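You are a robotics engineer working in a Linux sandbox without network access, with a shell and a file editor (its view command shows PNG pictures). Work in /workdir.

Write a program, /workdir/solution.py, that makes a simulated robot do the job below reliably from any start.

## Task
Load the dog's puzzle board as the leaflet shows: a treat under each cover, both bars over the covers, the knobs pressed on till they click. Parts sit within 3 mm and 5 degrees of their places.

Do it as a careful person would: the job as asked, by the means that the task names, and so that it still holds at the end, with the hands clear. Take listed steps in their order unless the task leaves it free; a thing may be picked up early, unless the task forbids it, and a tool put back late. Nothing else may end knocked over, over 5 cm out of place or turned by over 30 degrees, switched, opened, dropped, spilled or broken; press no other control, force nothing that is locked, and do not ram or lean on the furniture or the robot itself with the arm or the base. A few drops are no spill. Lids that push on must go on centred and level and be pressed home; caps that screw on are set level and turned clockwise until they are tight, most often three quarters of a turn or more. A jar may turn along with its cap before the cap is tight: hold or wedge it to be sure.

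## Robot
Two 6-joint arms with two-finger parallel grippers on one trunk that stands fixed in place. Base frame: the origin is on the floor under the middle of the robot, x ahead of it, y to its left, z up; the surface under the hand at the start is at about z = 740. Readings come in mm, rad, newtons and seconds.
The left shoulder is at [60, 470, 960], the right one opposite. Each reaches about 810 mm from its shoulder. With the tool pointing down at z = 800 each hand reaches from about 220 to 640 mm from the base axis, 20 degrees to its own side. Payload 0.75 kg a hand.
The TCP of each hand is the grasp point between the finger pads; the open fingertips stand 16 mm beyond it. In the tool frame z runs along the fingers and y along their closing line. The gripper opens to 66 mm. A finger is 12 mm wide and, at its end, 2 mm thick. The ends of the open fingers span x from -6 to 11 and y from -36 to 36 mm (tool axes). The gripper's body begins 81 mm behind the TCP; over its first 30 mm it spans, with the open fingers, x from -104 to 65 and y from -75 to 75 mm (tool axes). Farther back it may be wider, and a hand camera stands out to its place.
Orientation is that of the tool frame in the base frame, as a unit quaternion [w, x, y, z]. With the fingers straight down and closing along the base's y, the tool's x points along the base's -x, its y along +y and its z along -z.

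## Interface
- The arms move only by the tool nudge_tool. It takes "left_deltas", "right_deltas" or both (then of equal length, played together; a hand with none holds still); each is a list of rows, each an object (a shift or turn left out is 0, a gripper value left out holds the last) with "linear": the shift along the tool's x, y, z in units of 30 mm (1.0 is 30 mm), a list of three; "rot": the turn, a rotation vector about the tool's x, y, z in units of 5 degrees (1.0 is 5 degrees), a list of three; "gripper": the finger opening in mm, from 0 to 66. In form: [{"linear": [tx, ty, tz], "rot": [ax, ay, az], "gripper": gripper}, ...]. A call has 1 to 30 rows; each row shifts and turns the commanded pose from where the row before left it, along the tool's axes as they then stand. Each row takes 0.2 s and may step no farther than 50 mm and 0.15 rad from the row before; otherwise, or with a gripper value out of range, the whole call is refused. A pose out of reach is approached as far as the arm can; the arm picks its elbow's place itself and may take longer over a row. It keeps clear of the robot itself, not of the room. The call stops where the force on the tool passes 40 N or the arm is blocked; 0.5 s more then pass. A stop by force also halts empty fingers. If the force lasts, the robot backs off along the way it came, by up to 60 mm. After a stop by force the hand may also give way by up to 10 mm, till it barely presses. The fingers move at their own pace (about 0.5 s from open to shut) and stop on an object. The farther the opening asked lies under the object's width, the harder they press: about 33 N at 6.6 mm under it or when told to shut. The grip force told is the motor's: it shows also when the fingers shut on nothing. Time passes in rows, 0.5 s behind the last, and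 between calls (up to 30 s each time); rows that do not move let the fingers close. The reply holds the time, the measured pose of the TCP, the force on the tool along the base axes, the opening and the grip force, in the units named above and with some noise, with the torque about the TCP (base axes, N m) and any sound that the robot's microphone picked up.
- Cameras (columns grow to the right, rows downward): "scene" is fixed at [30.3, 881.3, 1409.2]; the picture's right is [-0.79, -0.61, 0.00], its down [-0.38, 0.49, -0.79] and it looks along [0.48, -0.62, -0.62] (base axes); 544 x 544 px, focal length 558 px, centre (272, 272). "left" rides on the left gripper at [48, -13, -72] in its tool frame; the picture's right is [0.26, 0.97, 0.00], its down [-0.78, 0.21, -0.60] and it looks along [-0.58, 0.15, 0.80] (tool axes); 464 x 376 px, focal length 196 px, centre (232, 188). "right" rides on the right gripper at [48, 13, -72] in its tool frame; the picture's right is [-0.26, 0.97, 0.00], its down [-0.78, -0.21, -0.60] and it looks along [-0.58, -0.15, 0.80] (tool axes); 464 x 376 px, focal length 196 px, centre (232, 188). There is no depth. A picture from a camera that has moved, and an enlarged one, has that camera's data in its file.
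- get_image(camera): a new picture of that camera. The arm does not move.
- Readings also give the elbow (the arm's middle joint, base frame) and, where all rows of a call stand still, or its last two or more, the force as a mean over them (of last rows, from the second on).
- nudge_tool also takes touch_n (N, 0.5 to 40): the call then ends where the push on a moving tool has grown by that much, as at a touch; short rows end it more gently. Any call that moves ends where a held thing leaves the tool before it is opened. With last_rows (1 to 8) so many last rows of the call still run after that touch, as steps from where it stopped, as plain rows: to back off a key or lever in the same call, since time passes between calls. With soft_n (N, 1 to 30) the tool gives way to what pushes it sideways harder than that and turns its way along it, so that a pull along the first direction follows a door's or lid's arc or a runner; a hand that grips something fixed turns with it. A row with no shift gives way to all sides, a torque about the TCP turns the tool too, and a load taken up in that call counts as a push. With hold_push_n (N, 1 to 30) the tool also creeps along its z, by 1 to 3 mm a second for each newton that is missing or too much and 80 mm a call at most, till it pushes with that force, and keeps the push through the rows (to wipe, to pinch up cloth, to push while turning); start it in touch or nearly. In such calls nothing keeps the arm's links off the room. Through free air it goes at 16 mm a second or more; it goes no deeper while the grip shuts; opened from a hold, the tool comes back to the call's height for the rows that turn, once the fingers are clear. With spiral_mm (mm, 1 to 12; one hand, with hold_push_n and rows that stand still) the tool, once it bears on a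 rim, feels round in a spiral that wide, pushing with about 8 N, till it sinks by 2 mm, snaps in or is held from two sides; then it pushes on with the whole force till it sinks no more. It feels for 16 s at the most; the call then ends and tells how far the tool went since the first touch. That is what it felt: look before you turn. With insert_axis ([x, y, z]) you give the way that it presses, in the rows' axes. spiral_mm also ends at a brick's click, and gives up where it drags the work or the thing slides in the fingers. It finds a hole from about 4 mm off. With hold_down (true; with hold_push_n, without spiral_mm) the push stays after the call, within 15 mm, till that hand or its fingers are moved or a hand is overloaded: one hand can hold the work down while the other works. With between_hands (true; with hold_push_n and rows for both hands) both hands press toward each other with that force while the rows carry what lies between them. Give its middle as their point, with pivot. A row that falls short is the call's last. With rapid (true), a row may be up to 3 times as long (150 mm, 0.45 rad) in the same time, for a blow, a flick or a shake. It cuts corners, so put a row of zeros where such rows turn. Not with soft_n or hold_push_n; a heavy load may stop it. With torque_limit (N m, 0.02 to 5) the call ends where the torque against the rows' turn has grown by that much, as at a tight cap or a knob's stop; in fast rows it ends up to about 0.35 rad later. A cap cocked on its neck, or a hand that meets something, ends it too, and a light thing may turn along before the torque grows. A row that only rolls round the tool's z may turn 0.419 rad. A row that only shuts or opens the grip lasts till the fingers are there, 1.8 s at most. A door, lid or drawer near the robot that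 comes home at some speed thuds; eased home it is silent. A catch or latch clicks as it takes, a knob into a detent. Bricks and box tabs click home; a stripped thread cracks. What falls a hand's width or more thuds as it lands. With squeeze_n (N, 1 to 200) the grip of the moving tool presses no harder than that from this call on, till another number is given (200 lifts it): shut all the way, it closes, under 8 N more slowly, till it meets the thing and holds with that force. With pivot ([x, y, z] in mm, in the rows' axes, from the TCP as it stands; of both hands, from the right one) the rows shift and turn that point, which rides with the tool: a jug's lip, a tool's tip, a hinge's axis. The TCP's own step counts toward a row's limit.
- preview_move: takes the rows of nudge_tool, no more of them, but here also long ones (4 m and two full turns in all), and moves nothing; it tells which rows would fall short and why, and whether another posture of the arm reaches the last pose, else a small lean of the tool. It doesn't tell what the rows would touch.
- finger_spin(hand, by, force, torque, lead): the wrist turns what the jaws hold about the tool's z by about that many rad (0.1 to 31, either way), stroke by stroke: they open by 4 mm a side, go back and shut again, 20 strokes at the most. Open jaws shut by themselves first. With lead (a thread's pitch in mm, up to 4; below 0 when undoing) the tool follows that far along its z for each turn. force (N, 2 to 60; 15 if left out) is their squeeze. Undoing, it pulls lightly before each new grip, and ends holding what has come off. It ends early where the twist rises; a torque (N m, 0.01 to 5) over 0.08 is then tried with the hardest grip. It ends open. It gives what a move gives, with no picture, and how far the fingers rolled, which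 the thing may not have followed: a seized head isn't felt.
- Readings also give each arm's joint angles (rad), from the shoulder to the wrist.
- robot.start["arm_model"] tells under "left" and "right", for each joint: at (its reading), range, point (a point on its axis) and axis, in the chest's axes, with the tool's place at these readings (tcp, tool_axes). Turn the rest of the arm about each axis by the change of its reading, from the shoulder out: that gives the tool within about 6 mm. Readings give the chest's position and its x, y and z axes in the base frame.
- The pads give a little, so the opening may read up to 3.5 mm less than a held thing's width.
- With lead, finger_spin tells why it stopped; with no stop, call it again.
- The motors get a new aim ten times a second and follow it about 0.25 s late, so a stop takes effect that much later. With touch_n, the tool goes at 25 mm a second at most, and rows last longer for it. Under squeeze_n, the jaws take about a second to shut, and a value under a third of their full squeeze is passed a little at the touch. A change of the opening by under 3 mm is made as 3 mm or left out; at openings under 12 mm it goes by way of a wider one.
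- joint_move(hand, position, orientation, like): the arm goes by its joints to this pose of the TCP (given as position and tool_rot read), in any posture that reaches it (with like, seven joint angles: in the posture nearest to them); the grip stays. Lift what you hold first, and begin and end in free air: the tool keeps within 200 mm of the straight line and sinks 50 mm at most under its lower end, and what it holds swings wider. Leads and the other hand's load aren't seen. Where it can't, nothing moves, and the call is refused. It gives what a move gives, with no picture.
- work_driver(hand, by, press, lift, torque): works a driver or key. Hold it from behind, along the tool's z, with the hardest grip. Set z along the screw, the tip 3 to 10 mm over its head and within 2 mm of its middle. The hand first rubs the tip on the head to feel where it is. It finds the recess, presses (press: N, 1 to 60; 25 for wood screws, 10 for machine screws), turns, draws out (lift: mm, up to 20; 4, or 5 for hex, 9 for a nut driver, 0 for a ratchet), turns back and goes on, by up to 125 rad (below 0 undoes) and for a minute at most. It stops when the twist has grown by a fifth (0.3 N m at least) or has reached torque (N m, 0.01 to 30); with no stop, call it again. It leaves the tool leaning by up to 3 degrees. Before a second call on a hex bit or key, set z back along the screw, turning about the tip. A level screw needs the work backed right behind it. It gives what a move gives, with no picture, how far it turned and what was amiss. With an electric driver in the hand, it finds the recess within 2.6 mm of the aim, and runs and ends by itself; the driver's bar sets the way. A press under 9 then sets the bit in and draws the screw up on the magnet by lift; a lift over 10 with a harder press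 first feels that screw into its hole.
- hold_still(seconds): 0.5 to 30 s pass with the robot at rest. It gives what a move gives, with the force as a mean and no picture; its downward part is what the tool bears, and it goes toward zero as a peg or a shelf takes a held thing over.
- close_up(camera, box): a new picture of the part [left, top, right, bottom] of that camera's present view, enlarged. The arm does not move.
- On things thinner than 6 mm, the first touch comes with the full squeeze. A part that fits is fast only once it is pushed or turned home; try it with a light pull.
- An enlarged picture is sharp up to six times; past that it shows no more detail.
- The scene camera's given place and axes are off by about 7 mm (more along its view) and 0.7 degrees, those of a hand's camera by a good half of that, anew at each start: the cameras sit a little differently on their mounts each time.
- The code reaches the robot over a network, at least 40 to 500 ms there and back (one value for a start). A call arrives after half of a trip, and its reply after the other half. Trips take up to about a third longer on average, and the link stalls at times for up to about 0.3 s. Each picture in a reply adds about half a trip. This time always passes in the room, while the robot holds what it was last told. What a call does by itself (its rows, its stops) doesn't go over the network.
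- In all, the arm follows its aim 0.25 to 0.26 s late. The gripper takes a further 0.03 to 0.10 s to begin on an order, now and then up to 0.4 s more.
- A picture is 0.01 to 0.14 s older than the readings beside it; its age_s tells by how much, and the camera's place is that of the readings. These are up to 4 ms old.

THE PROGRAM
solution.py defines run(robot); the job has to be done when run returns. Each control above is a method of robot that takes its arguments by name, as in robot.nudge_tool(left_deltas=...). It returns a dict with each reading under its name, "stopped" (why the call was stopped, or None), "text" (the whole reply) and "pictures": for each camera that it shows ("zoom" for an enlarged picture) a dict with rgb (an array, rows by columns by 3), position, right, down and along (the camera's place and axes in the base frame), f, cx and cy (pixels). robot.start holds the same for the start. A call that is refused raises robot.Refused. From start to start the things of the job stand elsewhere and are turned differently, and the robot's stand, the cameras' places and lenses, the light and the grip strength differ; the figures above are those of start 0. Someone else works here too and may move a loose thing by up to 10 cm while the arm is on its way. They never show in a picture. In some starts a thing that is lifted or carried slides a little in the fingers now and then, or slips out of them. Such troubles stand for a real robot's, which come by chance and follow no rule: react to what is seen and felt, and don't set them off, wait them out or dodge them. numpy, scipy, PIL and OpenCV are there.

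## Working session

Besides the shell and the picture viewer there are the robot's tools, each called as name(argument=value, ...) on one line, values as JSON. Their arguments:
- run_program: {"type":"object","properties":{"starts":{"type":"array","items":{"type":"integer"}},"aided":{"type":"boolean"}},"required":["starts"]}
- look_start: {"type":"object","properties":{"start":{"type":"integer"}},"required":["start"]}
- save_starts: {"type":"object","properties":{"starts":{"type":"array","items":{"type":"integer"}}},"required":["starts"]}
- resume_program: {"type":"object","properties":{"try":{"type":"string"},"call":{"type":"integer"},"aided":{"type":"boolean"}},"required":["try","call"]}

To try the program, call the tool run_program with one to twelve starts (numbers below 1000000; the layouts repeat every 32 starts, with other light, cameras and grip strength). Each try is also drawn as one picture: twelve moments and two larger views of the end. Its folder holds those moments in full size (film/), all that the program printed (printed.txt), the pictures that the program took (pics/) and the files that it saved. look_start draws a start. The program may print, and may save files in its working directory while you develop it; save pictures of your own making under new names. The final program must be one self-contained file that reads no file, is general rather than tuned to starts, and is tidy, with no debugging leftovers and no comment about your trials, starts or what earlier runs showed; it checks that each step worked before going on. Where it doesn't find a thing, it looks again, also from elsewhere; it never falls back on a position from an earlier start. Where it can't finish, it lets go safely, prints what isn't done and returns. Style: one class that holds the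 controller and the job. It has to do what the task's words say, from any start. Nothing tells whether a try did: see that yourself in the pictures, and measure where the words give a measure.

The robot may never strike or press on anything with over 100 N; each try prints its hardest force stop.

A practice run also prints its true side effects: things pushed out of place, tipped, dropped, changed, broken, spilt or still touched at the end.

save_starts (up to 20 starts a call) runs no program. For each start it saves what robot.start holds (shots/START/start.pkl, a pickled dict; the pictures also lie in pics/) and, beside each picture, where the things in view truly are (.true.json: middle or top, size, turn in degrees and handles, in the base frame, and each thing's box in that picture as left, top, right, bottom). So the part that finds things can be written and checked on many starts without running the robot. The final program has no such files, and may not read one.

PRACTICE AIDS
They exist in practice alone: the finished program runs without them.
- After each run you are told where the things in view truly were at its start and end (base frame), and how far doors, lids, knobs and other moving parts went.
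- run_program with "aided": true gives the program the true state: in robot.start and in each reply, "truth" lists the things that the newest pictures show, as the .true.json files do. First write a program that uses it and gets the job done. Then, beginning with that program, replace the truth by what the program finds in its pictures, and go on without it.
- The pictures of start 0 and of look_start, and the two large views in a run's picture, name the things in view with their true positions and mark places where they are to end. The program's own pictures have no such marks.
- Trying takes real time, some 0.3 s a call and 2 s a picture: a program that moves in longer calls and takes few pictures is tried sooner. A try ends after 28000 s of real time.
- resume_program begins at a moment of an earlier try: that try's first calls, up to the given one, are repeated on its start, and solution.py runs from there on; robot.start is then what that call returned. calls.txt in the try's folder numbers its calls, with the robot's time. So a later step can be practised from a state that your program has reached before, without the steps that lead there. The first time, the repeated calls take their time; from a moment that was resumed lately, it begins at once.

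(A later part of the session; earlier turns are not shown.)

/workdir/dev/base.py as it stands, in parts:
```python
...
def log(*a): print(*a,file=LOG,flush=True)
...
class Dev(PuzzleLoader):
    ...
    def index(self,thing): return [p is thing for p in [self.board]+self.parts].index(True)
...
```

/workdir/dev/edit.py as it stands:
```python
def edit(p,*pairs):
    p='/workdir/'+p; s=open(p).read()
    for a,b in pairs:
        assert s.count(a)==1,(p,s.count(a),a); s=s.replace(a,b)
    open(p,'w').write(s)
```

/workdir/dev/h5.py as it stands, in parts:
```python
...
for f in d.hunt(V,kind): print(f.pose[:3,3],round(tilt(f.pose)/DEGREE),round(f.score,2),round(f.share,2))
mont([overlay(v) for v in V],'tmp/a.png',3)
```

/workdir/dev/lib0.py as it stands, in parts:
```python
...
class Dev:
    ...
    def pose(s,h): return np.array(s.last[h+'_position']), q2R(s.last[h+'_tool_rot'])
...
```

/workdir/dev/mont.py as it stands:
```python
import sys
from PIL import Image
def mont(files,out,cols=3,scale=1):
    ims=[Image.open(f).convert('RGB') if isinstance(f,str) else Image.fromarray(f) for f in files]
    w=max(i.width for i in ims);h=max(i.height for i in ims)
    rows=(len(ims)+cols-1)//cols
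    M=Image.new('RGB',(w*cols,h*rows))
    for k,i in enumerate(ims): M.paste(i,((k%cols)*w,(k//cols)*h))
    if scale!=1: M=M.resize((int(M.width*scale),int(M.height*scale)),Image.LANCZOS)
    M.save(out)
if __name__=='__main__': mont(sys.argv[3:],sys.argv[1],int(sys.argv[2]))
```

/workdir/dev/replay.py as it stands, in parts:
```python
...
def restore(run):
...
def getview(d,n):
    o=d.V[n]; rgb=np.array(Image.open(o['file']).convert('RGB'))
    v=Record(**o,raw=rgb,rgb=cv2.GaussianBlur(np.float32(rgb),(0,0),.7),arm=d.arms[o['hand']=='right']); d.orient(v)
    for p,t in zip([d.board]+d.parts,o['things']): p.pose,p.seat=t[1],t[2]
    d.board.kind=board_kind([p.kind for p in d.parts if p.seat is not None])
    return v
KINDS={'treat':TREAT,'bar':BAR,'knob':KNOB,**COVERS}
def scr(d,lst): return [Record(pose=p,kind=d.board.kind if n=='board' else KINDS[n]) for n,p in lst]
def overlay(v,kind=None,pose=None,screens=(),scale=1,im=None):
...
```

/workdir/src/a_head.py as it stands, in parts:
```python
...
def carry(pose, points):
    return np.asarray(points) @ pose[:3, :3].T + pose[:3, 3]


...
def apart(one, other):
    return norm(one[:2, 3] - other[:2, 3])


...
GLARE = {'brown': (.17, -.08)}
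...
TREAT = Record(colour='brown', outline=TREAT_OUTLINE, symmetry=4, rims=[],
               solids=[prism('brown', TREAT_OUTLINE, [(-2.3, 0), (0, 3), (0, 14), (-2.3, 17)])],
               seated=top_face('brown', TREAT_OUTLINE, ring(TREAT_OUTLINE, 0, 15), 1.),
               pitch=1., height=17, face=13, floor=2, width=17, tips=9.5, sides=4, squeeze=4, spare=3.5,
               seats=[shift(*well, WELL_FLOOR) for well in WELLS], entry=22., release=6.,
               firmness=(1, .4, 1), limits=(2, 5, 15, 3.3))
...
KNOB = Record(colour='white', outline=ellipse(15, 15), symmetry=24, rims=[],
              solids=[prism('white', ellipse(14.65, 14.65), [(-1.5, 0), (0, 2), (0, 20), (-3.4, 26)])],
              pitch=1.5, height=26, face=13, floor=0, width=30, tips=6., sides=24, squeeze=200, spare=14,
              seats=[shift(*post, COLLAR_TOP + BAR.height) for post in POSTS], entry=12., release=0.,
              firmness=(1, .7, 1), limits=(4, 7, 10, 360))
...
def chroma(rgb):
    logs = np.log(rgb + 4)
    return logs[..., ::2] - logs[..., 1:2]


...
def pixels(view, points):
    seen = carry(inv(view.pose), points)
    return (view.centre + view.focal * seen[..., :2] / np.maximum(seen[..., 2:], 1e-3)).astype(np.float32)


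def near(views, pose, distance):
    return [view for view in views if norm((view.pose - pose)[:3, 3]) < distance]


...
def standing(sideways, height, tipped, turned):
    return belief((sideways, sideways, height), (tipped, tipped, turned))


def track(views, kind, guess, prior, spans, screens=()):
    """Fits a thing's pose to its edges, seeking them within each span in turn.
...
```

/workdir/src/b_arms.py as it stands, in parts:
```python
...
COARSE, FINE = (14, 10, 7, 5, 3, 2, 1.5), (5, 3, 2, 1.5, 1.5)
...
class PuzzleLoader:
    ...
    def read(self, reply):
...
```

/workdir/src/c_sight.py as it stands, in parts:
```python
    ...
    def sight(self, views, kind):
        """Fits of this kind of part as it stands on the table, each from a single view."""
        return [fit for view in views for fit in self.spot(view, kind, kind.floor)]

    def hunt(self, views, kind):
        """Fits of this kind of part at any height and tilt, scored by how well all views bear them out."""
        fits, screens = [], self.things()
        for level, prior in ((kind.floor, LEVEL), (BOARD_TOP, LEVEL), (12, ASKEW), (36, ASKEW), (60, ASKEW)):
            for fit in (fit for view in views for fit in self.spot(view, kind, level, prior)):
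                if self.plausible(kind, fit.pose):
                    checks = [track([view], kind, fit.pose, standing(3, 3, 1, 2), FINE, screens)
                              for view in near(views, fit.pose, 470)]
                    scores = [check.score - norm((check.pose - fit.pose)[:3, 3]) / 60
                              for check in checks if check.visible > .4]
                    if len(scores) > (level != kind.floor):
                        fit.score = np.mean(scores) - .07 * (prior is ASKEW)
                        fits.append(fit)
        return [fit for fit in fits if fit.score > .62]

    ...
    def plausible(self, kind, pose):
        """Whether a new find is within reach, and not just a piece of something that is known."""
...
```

```bash
cd /workdir && python3 - <<'E'
import glob,re
import numpy as np
R=[]
for f in sorted(glob.glob('runs/02[1-9]*/log.txt')+glob.glob('runs/03*/log.txt')):
    L=open(f).read().split('\n'); last=None; pushed=False
    for i,l in enumerate(L):
        if '] FIT' in l: pushed=False
        if 'PUSH' in l: pushed=True
        m=re.match(r'   letgo (\D+) \[(.*)\]',l)
        if m and m[1]!='treat':
            v=[float(x) for x in m[2].split()]; bad=False
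            for k in L[i+1:i+14]:
                if 'APPROACH' in k or 'grip 0' in k: break
                if 'does not sit' in k: bad=True
            R.append((m[1].split()[-1],v[2],pushed,bad))
for kind in ('cover','bar','knob'):
    print(kind,'ok n',sum(r[0]==kind and not r[3] for r in R),'ok top',sorted([(r[1],int(r[2])) for r in R if r[0]==kind and not r[3]])[-12:])
    print('  bad',sorted([(r[1],int(r[2])) for r in R if r[0]==kind and r[3]]))
E
cat > dev/h6.py <<'E'
exec(open('dev/replay.py').read())
for run in sys.argv[1:]:
    d,L=restore(run); n0=[m[0] for m in L['marks'] if m[0]>0][0]
    V=[getview(d,n) for n in d.V if n<=n0]
    S=pickle.loads([m[1] for m in L['marks'] if m[0]>0][0]); d.board.pose=S['things'][0]['pose']
    for p in d.parts: p.pose=p.seat=None
    for name,kind in (('treat',TREAT),('knob',KNOB)):
        F=sorted((f for f in d.sight(V,kind) if d.plausible(kind,f.pose)),key=lambda f:-f.score-.2*min(f.share,1)); G=[]
        for f in F:
            g=next((g for g in G if apart(g[0].pose,f.pose)<15),None)
            if g: g.append(f)
            else: G.append([f])
        print(run,name,*[f'{g[0].pose[:2,3].round()} {g[0].score:.2f} x{len(g)};' for g in G])
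E
python3 dev/h6.py 031_start41 031_start39 031_start37 030_start66 030_start38 030_start32
```

```text
cover ok n 197 ok top [(2.3, 1), (2.4, 0), (2.4, 1), (2.5, 1), (2.8, 1), (2.8, 1), (2.8, 1), (3.0, 1), (3.5, 1), (3.6, 1), (3.6, 1), (5.5, 1)]
  bad [(0.4, 1), (0.7, 1), (1.4, 1), (3.7, 1), (4.4, 1)]
bar ok n 61 ok top [(0.9, 0), (0.9, 0), (0.9, 0), (0.9, 1), (1.0, 0), (1.0, 0), (1.0, 0), (1.2, 0), (1.2, 0), (1.7, 0), (1.9, 1), (2.5, 1)]
  bad [(0.2, 1)]
knob ok n 54 ok top [(1.2, 1), (1.3, 1), (1.4, 1), (1.5, 1), (1.5, 1), (1.6, 1), (1.9, 1), (2.6, 1), (2.8, 1), (3.1, 1), (3.3, 1), (6.2, 1)]
  bad [(1.5, 1), (2.2, 1), (3.5, 1), (4.7, 1)]
031_start41 treat [ 509. -471.] 1.00 x2; [ 504. -423.] 1.00 x5; [ 553. -419.] 1.00 x3; [ 598. -416.] 1.00 x4; [ 602. -464.] 1.00 x1; [ 675. -147.] 0.84 x1; [ 660. -134.] 0.82 x1; [ 706. -106.] 0.78 x4; [ 672. -122.] 0.78 x1; [336.  58.] 0.76 x1; [357. -54.] 0.73 x1;
031_start41 knob [404. 204.] 1.00 x11; [671. 166.] 1.00 x22; [ 620. -480.] 0.73 x1; [ 736. -231.] 0.72 x1;
031_start39 treat [ 602. -400.] 1.00 x3; [ 645. -421.] 1.00 x3; [ 623. -464.] 1.00 x2; [ 581. -443.] 1.00 x1; [ 667. -484.] 1.00 x2; [ 689. -441.] 1.00 x3; [669. -94.] 0.88 x1; [675. -68.] 0.88 x1; [ 655. -144.] 0.87 x1; [ 646. -117.] 0.86 x3; [635. -25.] 0.84 x1; [ 624. -153.] 0.84 x1; [331.  95.] 0.82 x1; [648. -63.] 0.82 x1; [276. -21.] 0.80 x1; [644. -86.] 0.78 x2; [ 616. -126.] 0.77 x1; [282.  89.] 0.74 x1; [589. 195.] 0.73 x1; [ 583. -142.] 0.73 x1; [ 544. -287.] 0.80 x1;
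031_start39 knob [504. 304.] 1.00 x11; [619. 317.] 1.00 x11; [ 723. -216.] 0.84 x1;
031_start37 treat [ 638. -408.] 1.00 x5; [ 704. -423.] 1.00 x4; [ 680. -383.] 1.00 x5; [ 598. -433.] 1.00 x2; [ 664. -449.] 1.00 x2; [ 623. -474.] 1.00 x2; [448. 184.] 0.87 x1; [496. 192.] 0.78 x2; [ 434. -203.] 0.77 x2; [478. 159.] 0.75 x1; [502. 159.] 0.80 x1; [ 440. -223.] 0.80 x1;
031_start37 knob [665. 184.] 1.00 x13; [620.  52.] 1.00 x20;
030_start66 treat [ 607. -356.] 1.00 x9; [ 560. -345.] 1.00 x7; [ 555. -393.] 1.00 x5; [ 655. -358.] 1.00 x9; [ 650. -405.] 1.00 x5; [ 602. -400.] 1.00 x4; [ 719. -121.] 0.82 x4; [353.  63.] 0.78 x1; [ 703. -148.] 0.74 x2; [ 693. -110.] 0.72 x1; [ 491. -212.] 0.70 x1; [417.  58.] 0.71 x1;
030_start66 knob [484. 287.] 1.00 x6; [556. 261.] 1.00 x9;
030_start38 treat [ 572. -328.] 1.00 x5; [ 618. -342.] 1.00 x8; [ 663. -359.] 1.00 x6; [ 631. -298.] 1.00 x7; [ 585. -284.] 1.00 x8; [ 677. -312.] 1.00 x8; [663. 258.] 0.89 x1; [698. 235.] 0.84 x3; [639. 265.] 0.83 x1; [678. 217.] 0.83 x1; [680. 196.] 0.79 x1; [683. 243.] 0.78 x1; [471. -89.] 0.75 x1; [662. 210.] 0.73 x2; [697. 206.] 0.73 x1; [ 491. -113.] 0.73 x1; [ 680. -178.] 0.77 x1; [504. -96.] 0.72 x1;
030_start38 knob [395. 217.] 1.00 x10; [667. 279.] 1.00 x19;
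030_start32 treat [ 503. -308.] 1.00 x4; [ 545. -284.] 1.00 x4; [ 519. -243.] 1.00 x3; [ 438. -295.] 1.00 x3; [ 479. -269.] 1.00 x4; [ 464. -336.] 1.00 x3; [616.  14.] 0.86 x1; [606.   2.] 0.84 x1; [392. 331.] 0.82 x2; [427. 314.] 0.82 x1; [609.  57.] 0.80 x1; [627.  33.] 0.80 x1; [408. 335.] 0.80 x1; [366. 336.] 0.78 x1; [406. 308.] 0.77 x1; [601.  24.] 0.77 x1; [427. 332.] 0.75 x1; [ 651. -138.] 0.78 x1;
030_start32 knob [516. 371.] 1.00 x21; [413. 554.] 1.00 x4;
```

```bash
cd /workdir && cat > dev/h7.py <<'E'
exec(open('dev/replay.py').read())
from multiprocessing import Pool
def one(run):
    d,L=restore(run); n0=[m[0] for m in L['marks'] if m[0]>0][0]
    V=[getview(d,n) for n in d.V if n<=n0]
    S=pickle.loads([m[1] for m in L['marks'] if m[0]>0][0]); d.board.pose=S['things'][0]['pose']
    real=[(t['name'],t['pose']) for t in S['things'][1:] if t['pose'] is not None]
    for p in d.parts: p.pose=p.seat=None
    out=[run]
    for name,kind in KINDS.items():
        R=[p for n,p in real if n==name]
        F=[f for f in d.sight(V,kind) if d.plausible(kind,f.pose)]
        best=[max([f.score for f in F if apart(f.pose,p)<15],default=0) for p in R]; ph=max([f.score for f in F if all(apart(f.pose,p)>15 for p in R)],default=0)
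        s=f'{name[:5]} {min(best):.2f}/{ph:.2f}'
        if name in ('treat','knob','bar','oval cover','triangle cover'):
            F=d.hunt(V[:12],kind)
            best=[max([f.score for f in F if apart(f.pose,p)<15],default=0) for p in R]; P=[f for f in F if all(apart(f.pose,p)>25 for p in R)]
            ph=max(P,key=lambda f:f.score,default=None)
            s+=f' H{sum(b>0 for b in best)}:{min([b for b in best if b],default=0):.2f}'+(f'/{ph.score:.2f}@{ph.pose[:3,3].round()}' if ph else '')
        out.append(s+';')
    return out
if __name__=='__main__':
    with Pool(2) as P:
        for o in P.map(one,sys.argv[1:]): print(*o)
E
R="031_start41 031_start39 031_start37 030_start66 030_start38 030_start32"; time python3 dev/h7.py $R; python3 - <<'E'
exec(open('dev/edit.py').read())
edit('src/c_sight.py',("if len(scores) > (level != kind.floor):","if len(scores) > 1:"))
E
python3 dev/h7.py $R
```

```text
031_start41 treat 0.84/0.82 H5:0.97; bar 0.99/0.00 H2:0.93; knob 1.00/0.73 H2:0.93; round 1.00/0.00; squar 0.99/0.00; trian 0.96/0.00 H1:0.88; penta 0.98/0.00; oval  0.77/0.00 H1:0.79; hexag 1.00/0.00;
031_start39 treat 1.00/0.88 H6:0.94; bar 0.99/0.00 H2:0.93; knob 1.00/0.84 H2:0.92; round 1.00/0.00; squar 1.00/0.00; trian 0.99/0.00 H1:0.94; penta 0.98/0.00; oval  0.95/0.00 H1:0.78; hexag 1.00/0.00;
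031_start37 treat 1.00/0.87 H6:0.97/0.68@[ 429. -145.  779.]; bar 1.00/0.00 H2:0.97; knob 1.00/0.00 H2:0.91; round 0.94/0.00; squar 1.00/0.00; trian 0.95/0.00 H1:0.90; penta 1.00/0.00; oval  0.85/0.00 H1:0.85; hexag 1.00/0.00;
030_start66 treat 1.00/0.82 H6:0.98; bar 0.99/0.97 H2:0.94/0.64@[ 734. -422.  767.]; knob 1.00/0.00 H2:0.97; round 0.90/0.00; squar 0.99/0.00; trian 0.93/0.00 H1:0.86; penta 1.00/0.00; oval  0.88/0.00 H1:0.79; hexag 1.00/0.00;
030_start38 treat 1.00/0.89 H6:0.98/0.70@[484. -40. 779.]; bar 0.97/0.00 H2:0.93; knob 1.00/0.00 H2:0.92; round 1.00/0.00; squar 0.99/0.00; trian 1.00/0.00 H1:0.86; penta 1.00/0.00; oval  0.97/0.00 H1:0.75; hexag 1.00/0.00;
030_start32 treat 1.00/0.86 H6:0.94; bar 0.99/0.00 H2:0.92; knob 1.00/0.00 H2:0.93; round 0.86/0.00; squar 1.00/0.00; trian 1.00/0.00 H1:0.92; penta 1.00/0.00; oval  0.92/0.00 H0:0.00; hexag 0.99/0.00;
Still running in the background as job /tmp/bash_jobs.1000/003baa7bed24 (pid 10236).
real	5m38.246s
user	11m5.216s
sys	0m4.082s
```

```bash
cd /workdir && sleep 100; cat /tmp/bash_jobs.1000/003baa7bed24/stdout | tail -6; cat > dev/h8.py <<'E'
exec(open('dev/replay.py').read())
ims=[]
for run in sys.argv[2:]:
    d,L=restore(run); n0=[m[0] for m in L['marks'] if m[0]>0][0]
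    V=[getview(d,n) for n in d.V if n<=n0][:12]
    S=pickle.loads([m[1] for m in L['marks'] if m[0]>0][0]); d.board.pose=S['things'][0]['pose']
    P=[t['pose'] for t in S['things'] if t['name']==sys.argv[1]][0]; kind=KINDS[sys.argv[1]]
    for v in near(V,P,470)[:5]:
        f=track([v],kind,P,standing(3,3,1,2),FINE)
        if f.visible<.4: continue
        c=np.int32(pixels(v,carry(P,[0,0,12]))*4); im=overlay(v,kind,f.pose,(),4); im=np.pad(im,((130,130),(130,130),(0,0)))[c[1]:c[1]+260,c[0]:c[0]+260].copy()
        cv2.putText(im,f'{run[-2:]} {f.score:.2f}',(4,16),0,.55,(255,255,255),2); ims.append(im)
        u=np.int32(pixels(v,carry(P,[15,0,13]))); print(run,v.n,round(f.score,2),v.rgb[u[1],u[0]],chroma(v.rgb[u[1],u[0]])-v.arm.cast)
mont(ims,'tmp/a.png',6)
E
python3 dev/h8.py 'oval cover' 030_start32 030_start38 031_start41
```

```text
031_start41 treat 0.84/0.82 H4:0.97; bar 0.99/0.00 H2:0.93; knob 1.00/0.73 H2:0.93; round 1.00/0.00; squar 0.99/0.00; trian 0.96/0.00 H1:0.88; penta 0.98/0.00; oval  0.77/0.00 H1:0.79; hexag 1.00/0.00;
031_start39 treat 1.00/0.88 H4:0.94; bar 0.99/0.00 H2:0.93; knob 1.00/0.84 H2:0.92; round 1.00/0.00; squar 1.00/0.00; trian 0.99/0.00 H1:0.94; penta 0.98/0.00; oval  0.95/0.00 H1:0.78; hexag 1.00/0.00;
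031_start37 treat 1.00/0.87 H5:0.97/0.68@[ 429. -145.  779.]; bar 1.00/0.00 H2:0.97; knob 1.00/0.00 H2:0.91; round 0.94/0.00; squar 1.00/0.00; trian 0.95/0.00 H1:0.90; penta 1.00/0.00; oval  0.85/0.00 H1:0.85; hexag 1.00/0.00;
030_start66 treat 1.00/0.82 H6:0.98; bar 0.99/0.97 H2:0.94/0.64@[ 734. -422.  767.]; knob 1.00/0.00 H2:0.97; round 0.90/0.00; squar 0.99/0.00; trian 0.93/0.00 H1:0.86; penta 1.00/0.00; oval  0.88/0.00 H1:0.79; hexag 1.00/0.00;
030_start38 treat 1.00/0.89 H6:0.98/0.70@[484. -40. 779.]; bar 0.97/0.00 H2:0.93; knob 1.00/0.00 H2:0.92; round 1.00/0.00; squar 0.99/0.00; trian 1.00/0.00 H1:0.86; penta 1.00/0.00; oval  0.97/0.00 H1:0.75; hexag 1.00/0.00;
030_start32 treat 1.00/0.86 H6:0.94; bar 0.99/0.00 H2:0.92; knob 1.00/0.00 H2:0.93; round 0.86/0.00; squar 1.00/0.00; trian 1.00/0.00 H1:0.92; penta 1.00/0.00; oval  0.92/0.00 H0:0.00; hexag 0.99/0.00;
030_start32 7 0.33 [184.15 107.67  68.07] [ 0.53 -0.44]
030_start38 13 0.77 [210.54 112.11  48.73] [ 0.61 -0.74]
030_start38 15 0.82 [245.51 144.85  71.58] [ 0.51 -0.63]
031_start41 5 0.8 [49.37 51.63 51.92] [-0.05  0.02]
031_start41 7 0.71 [210.44 114.75  55.64] [ 0.59 -0.68]Traceback (most recent call last):
  File "/workdir/dev/h8.py", line 12, in <module>
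    cv2.putText(im,f'{run[-2:]} {f.score:.2f}',(4,16),0,.55,(255,255,255),2); ims.append(im)
    ~~~~~~~~~~~^^^^^^^^^^^^^^^^^^^^^^^^^^^^^^^^^^^^^^^^^^^^^^^^^^^^^^^^^^^^^
cv2.error: OpenCV(4.12.0) :-1: error: (-5:Bad argument) in function 'putText'
> Overload resolution failed:
>  - Layout of the output array img is incompatible with cv::Mat
>  - Expected Ptr<cv::UMat> for argument 'img'
```

View /workdir/tmp/a.png

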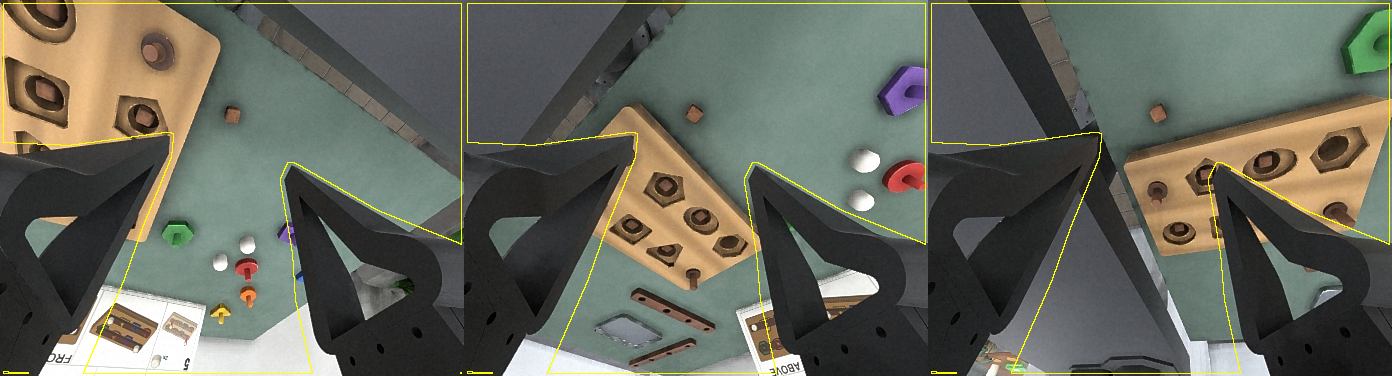

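```bash
cd /workdir && python3 - <<'E'
exec(open('dev/edit.py').read())
edit('src/c_sight.py',("if len(scores) > 1:","if len(scores) > (level != kind.floor):"))
edit('dev/h8.py',("im=np.pad(im,((130,130),(130,130),(0,0)))[c[1]:c[1]+260,c[0]:c[0]+260].copy()","c=c.clip(0,[1850,1500]); im=np.ascontiguousarray(np.pad(im,((130,130),(130,130),(0,0)))[c[1]:c[1]+260,c[0]:c[0]+260])"))
E
python3 dev/h8.py 'oval cover' 030_start32 030_start38 031_start41 031_start37 030_start66
```

```text
030_start32 7 0.33 [184.15 107.67  68.07] [ 0.53 -0.44]
030_start38 13 0.77 [210.54 112.11  48.73] [ 0.61 -0.74]
030_start38 15 0.82 [245.51 144.85  71.58] [ 0.51 -0.63]
031_start41 5 0.8 [49.37 51.63 51.92] [-0.05  0.02]
031_start41 7 0.71 [210.44 114.75  55.64] [ 0.59 -0.68]
031_start41 13 0.9 [229.58 121.84  46.01] [ 0.61 -0.91]
031_start37 7 0.41 [170.89  84.47  32.06] [ 0.63 -0.85]
031_start37 13 0.3 [178.83  91.31  41.42] [ 0.6 -0.7]
030_start66 7 0.79 [47.01 45.18 43.42] [ 0.02 -0.04]
030_start66 13 0.76 [172.71  86.46  30.29] [ 0.66 -0.97]
030_start66 15 0.88 [218.14 115.68  58.15] [ 0.61 -0.65]
```

View /workdir/tmp/a.png

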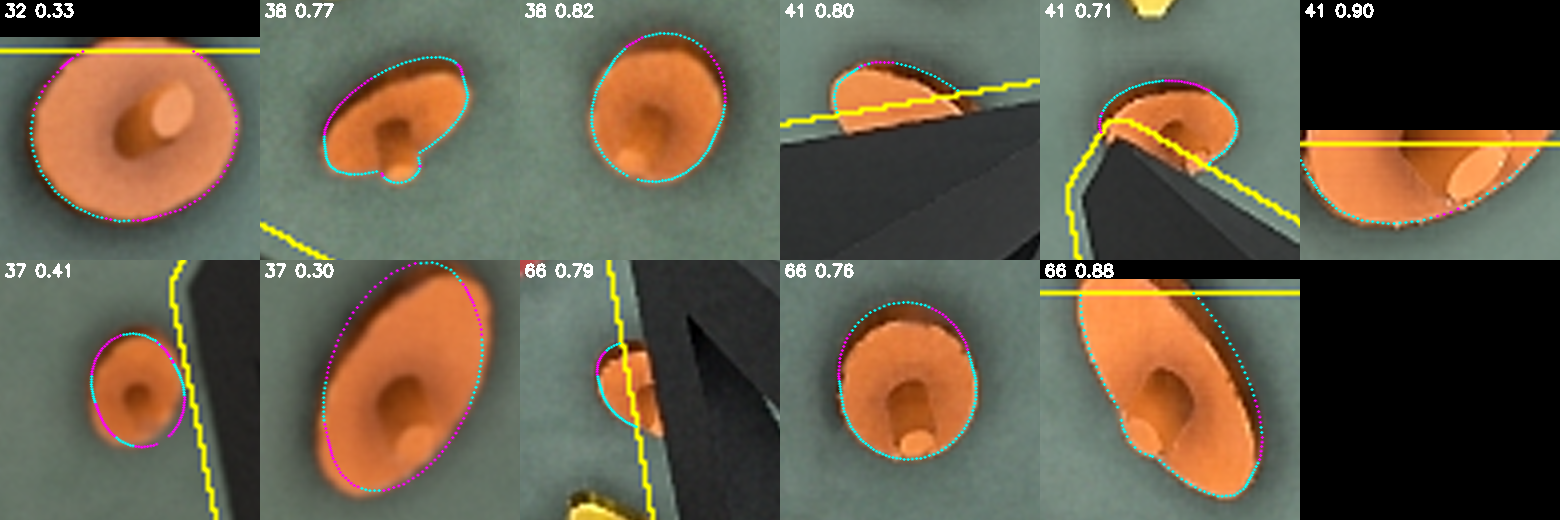

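```bash
cd /workdir && cat > dev/h9.py <<'E'
exec(open('dev/replay.py').read())
name=sys.argv[1]; kind=KINDS[name]; C=[]
for run in sys.argv[3:]:
    d,L=restore(run); n0=[m[0] for m in L['marks'] if m[0]>0][0]
    S=pickle.loads([m[1] for m in L['marks'] if m[0]>0][0]); idx=[t['name'] for t in S['things']].index(name)
    first=None
    for n,o in d.V.items():
        for k,g,p,_,sc in o['fits']:
            if k==idx:
                v=getview(d,n); onb=norm((inv(d.board.pose)@p)[:2,3])<170
                cls='held' if v.gap<20 else 'seat' if onb else 'table'
                if cls=='table' and first is None: first=p
                C.append((cls,v,p,scr(d,sc)))
    for n in d.V:
        if n<=n0:
            v=getview(d,n)
            if near([v],first,470) and track([v],kind,first,standing(3,3,1,2),(1.5,)).visible>.6: C.append(('survey',v,first,[]))
for g in eval(sys.argv[2]):
    GLARE.pop(kind.colour,None)
    if g: GLARE[kind.colour]=g
    R={}
    for cls,v,p,sc in C:
        f=track([v],kind.seated if cls=='seat' else kind,p,standing(3,3,1,3),FINE,sc); R.setdefault(cls,[]).append((f.score,norm((f.pose-p)[:3,3])))
    print(g,*[f'{k} n{len(r)} {np.mean(r,0).round(2)} low {np.percentile(np.array(r)[:,0],10):.2f};' for k,r in R.items()])
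E
python3 dev/h9.py 'oval cover' '[None,(.55,-.47),(.5,-.45),(.45,-.42),(.42,-.35)]' 030_start32 030_start38 031_start41 031_start37 030_start66 030_start40 031_start35 031_start39 031_start42
```

```text
None table n18 [0.92 0.45] low 0.84; held n27 [0.88 0.47] low 0.72; seat n9 [0.97 0.85] low 0.94; survey n28 [0.8  2.46] low 0.62;
(0.55, -0.47) table n18 [0.96 1.31] low 0.91; held n27 [0.9  0.78] low 0.76; seat n9 [0.98 0.8 ] low 0.97; survey n28 [0.89 1.98] low 0.78;
(0.5, -0.45) table n18 [0.97 1.4 ] low 0.92; held n27 [0.9  0.95] low 0.78; seat n9 [0.97 0.63] low 0.91; survey n28 [0.9  2.07] low 0.79;
(0.45, -0.42) table n18 [0.98 1.46] low 0.93; held n27 [0.88 1.17] low 0.76; seat n9 [0.98 0.69] low 0.96; survey n28 [0.92 2.16] low 0.79;
(0.42, -0.35) table n18 [0.98 1.63] low 0.94; held n27 [0.91 0.97] low 0.84; seat n9 [0.99 0.68] low 0.98; survey n28 [0.92 2.11] low 0.78;
```

```bash
cd /workdir && sed -i 's/norm((f.pose-p)\[:3,3\]))/norm((f.pose-p)[:2,3]),f.pose[2,3]-740)/' dev/h9.py && R="030_start32 030_start38 031_start41 031_start37 030_start66 030_start40 031_start35 031_start39 031_start42" && python3 dev/h9.py 'oval cover' '[None,(.52,-.46)]' $R; for c in round square triangle pentagon hexagon; do echo $c; python3 dev/h9.py "$c cover" '[None,tuple(.7*np.array(TINTS[kind.colour]))]' $R; done
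```

```text
None table n18 [0.92 0.17 0.4 ] low 0.84; held n27 [ 0.88  0.18 60.61] low 0.72; seat n9 [ 0.97  0.39 31.89] low 0.94; survey n28 [ 0.8   1.86 -0.12] low 0.62;
(0.52, -0.46) table n18 [0.97 0.48 1.73] low 0.92; held n27 [ 0.9   0.44 61.21] low 0.77; seat n9 [ 0.98  0.39 31.58] low 0.97; survey n28 [0.9  1.77 1.19] low 0.78;
round
None table n18 [0.92 0.12 1.1 ] low 0.85; held n27 [ 0.92  0.07 60.48] low 0.83; seat n9 [ 1.    0.53 31.94] low 1.00; survey n40 [ 0.85  1.63 -0.1 ] low 0.77;
(np.float64(0.6859999999999999), np.float64(-0.027999999999999997)) table n18 [0.97 0.38 1.67] low 0.90; held n27 [ 0.94  0.07 60.6 ] low 0.87; seat n9 [ 1.    0.54 32.16] low 0.99; survey n40 [0.9  1.17 0.61] low 0.78;
square
None table n20 [1.   0.04 0.82] low 1.00; held n28 [ 0.95  0.11 59.63] low 0.81; seat n9 [ 1.    0.22 30.23] low 1.00; survey n29 [0.89 1.6  0.12] low 0.58;
(np.float64(-0.35), np.float64(0.40599999999999997)) table n20 [1.   0.34 1.75] low 1.00; held n28 [ 0.97  0.45 59.94] low 0.90; seat n9 [ 1.    0.37 31.23] low 1.00; survey n29 [0.91 1.6  1.28] low 0.64;
triangle
None table n20 [0.97 0.11 0.9 ] low 0.95; held n34 [ 0.92  0.15 61.78] low 0.81; seat n15 [ 0.97  0.62 34.59] low 0.93; survey n38 [ 0.93  2.18 -0.12] low 0.83;
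(np.float64(0.13999999999999999), np.float64(-0.833)) table n20 [0.99 0.59 2.11] low 0.98; held n34 [ 0.95  0.34 62.13] low 0.81; seat n15 [ 0.98  0.72 35.12] low 0.95; survey n38 [0.98 1.83 1.66] low 0.95;
pentagon
None table n20 [0.9  0.08 0.58] low 0.84; held n27 [ 0.99  0.05 60.79] low 0.97; seat n9 [ 1.    0.34 31.63] low 1.00; survey n22 [ 0.94  1.37 -0.63] low 0.84;
(np.float64(0.189), np.float64(0.46199999999999997)) table n20 [0.92 0.3  1.23] low 0.90; held n27 [ 1.    0.13 60.94] low 0.99; seat n9 [ 1.    0.27 31.64] low 1.00; survey n22 [0.97 1.15 0.11] low 0.91;
hexagon
None table n18 [0.98 0.06 0.4 ] low 0.95; held n27 [ 0.97  0.07 60.67] low 0.92; seat n9 [ 0.99  0.24 30.51] low 0.97; survey n44 [ 0.95  1.69 -0.03] low 0.90;
(np.float64(-0.434), np.float64(-0.378)) table n18 [0.99 0.36 1.34] low 0.97; held n27 [ 1.    0.12 60.88] low 0.98; seat n9 [ 0.99  0.24 30.83] low 0.97; survey n44 [0.98 1.57 0.97] low 0.94;
```

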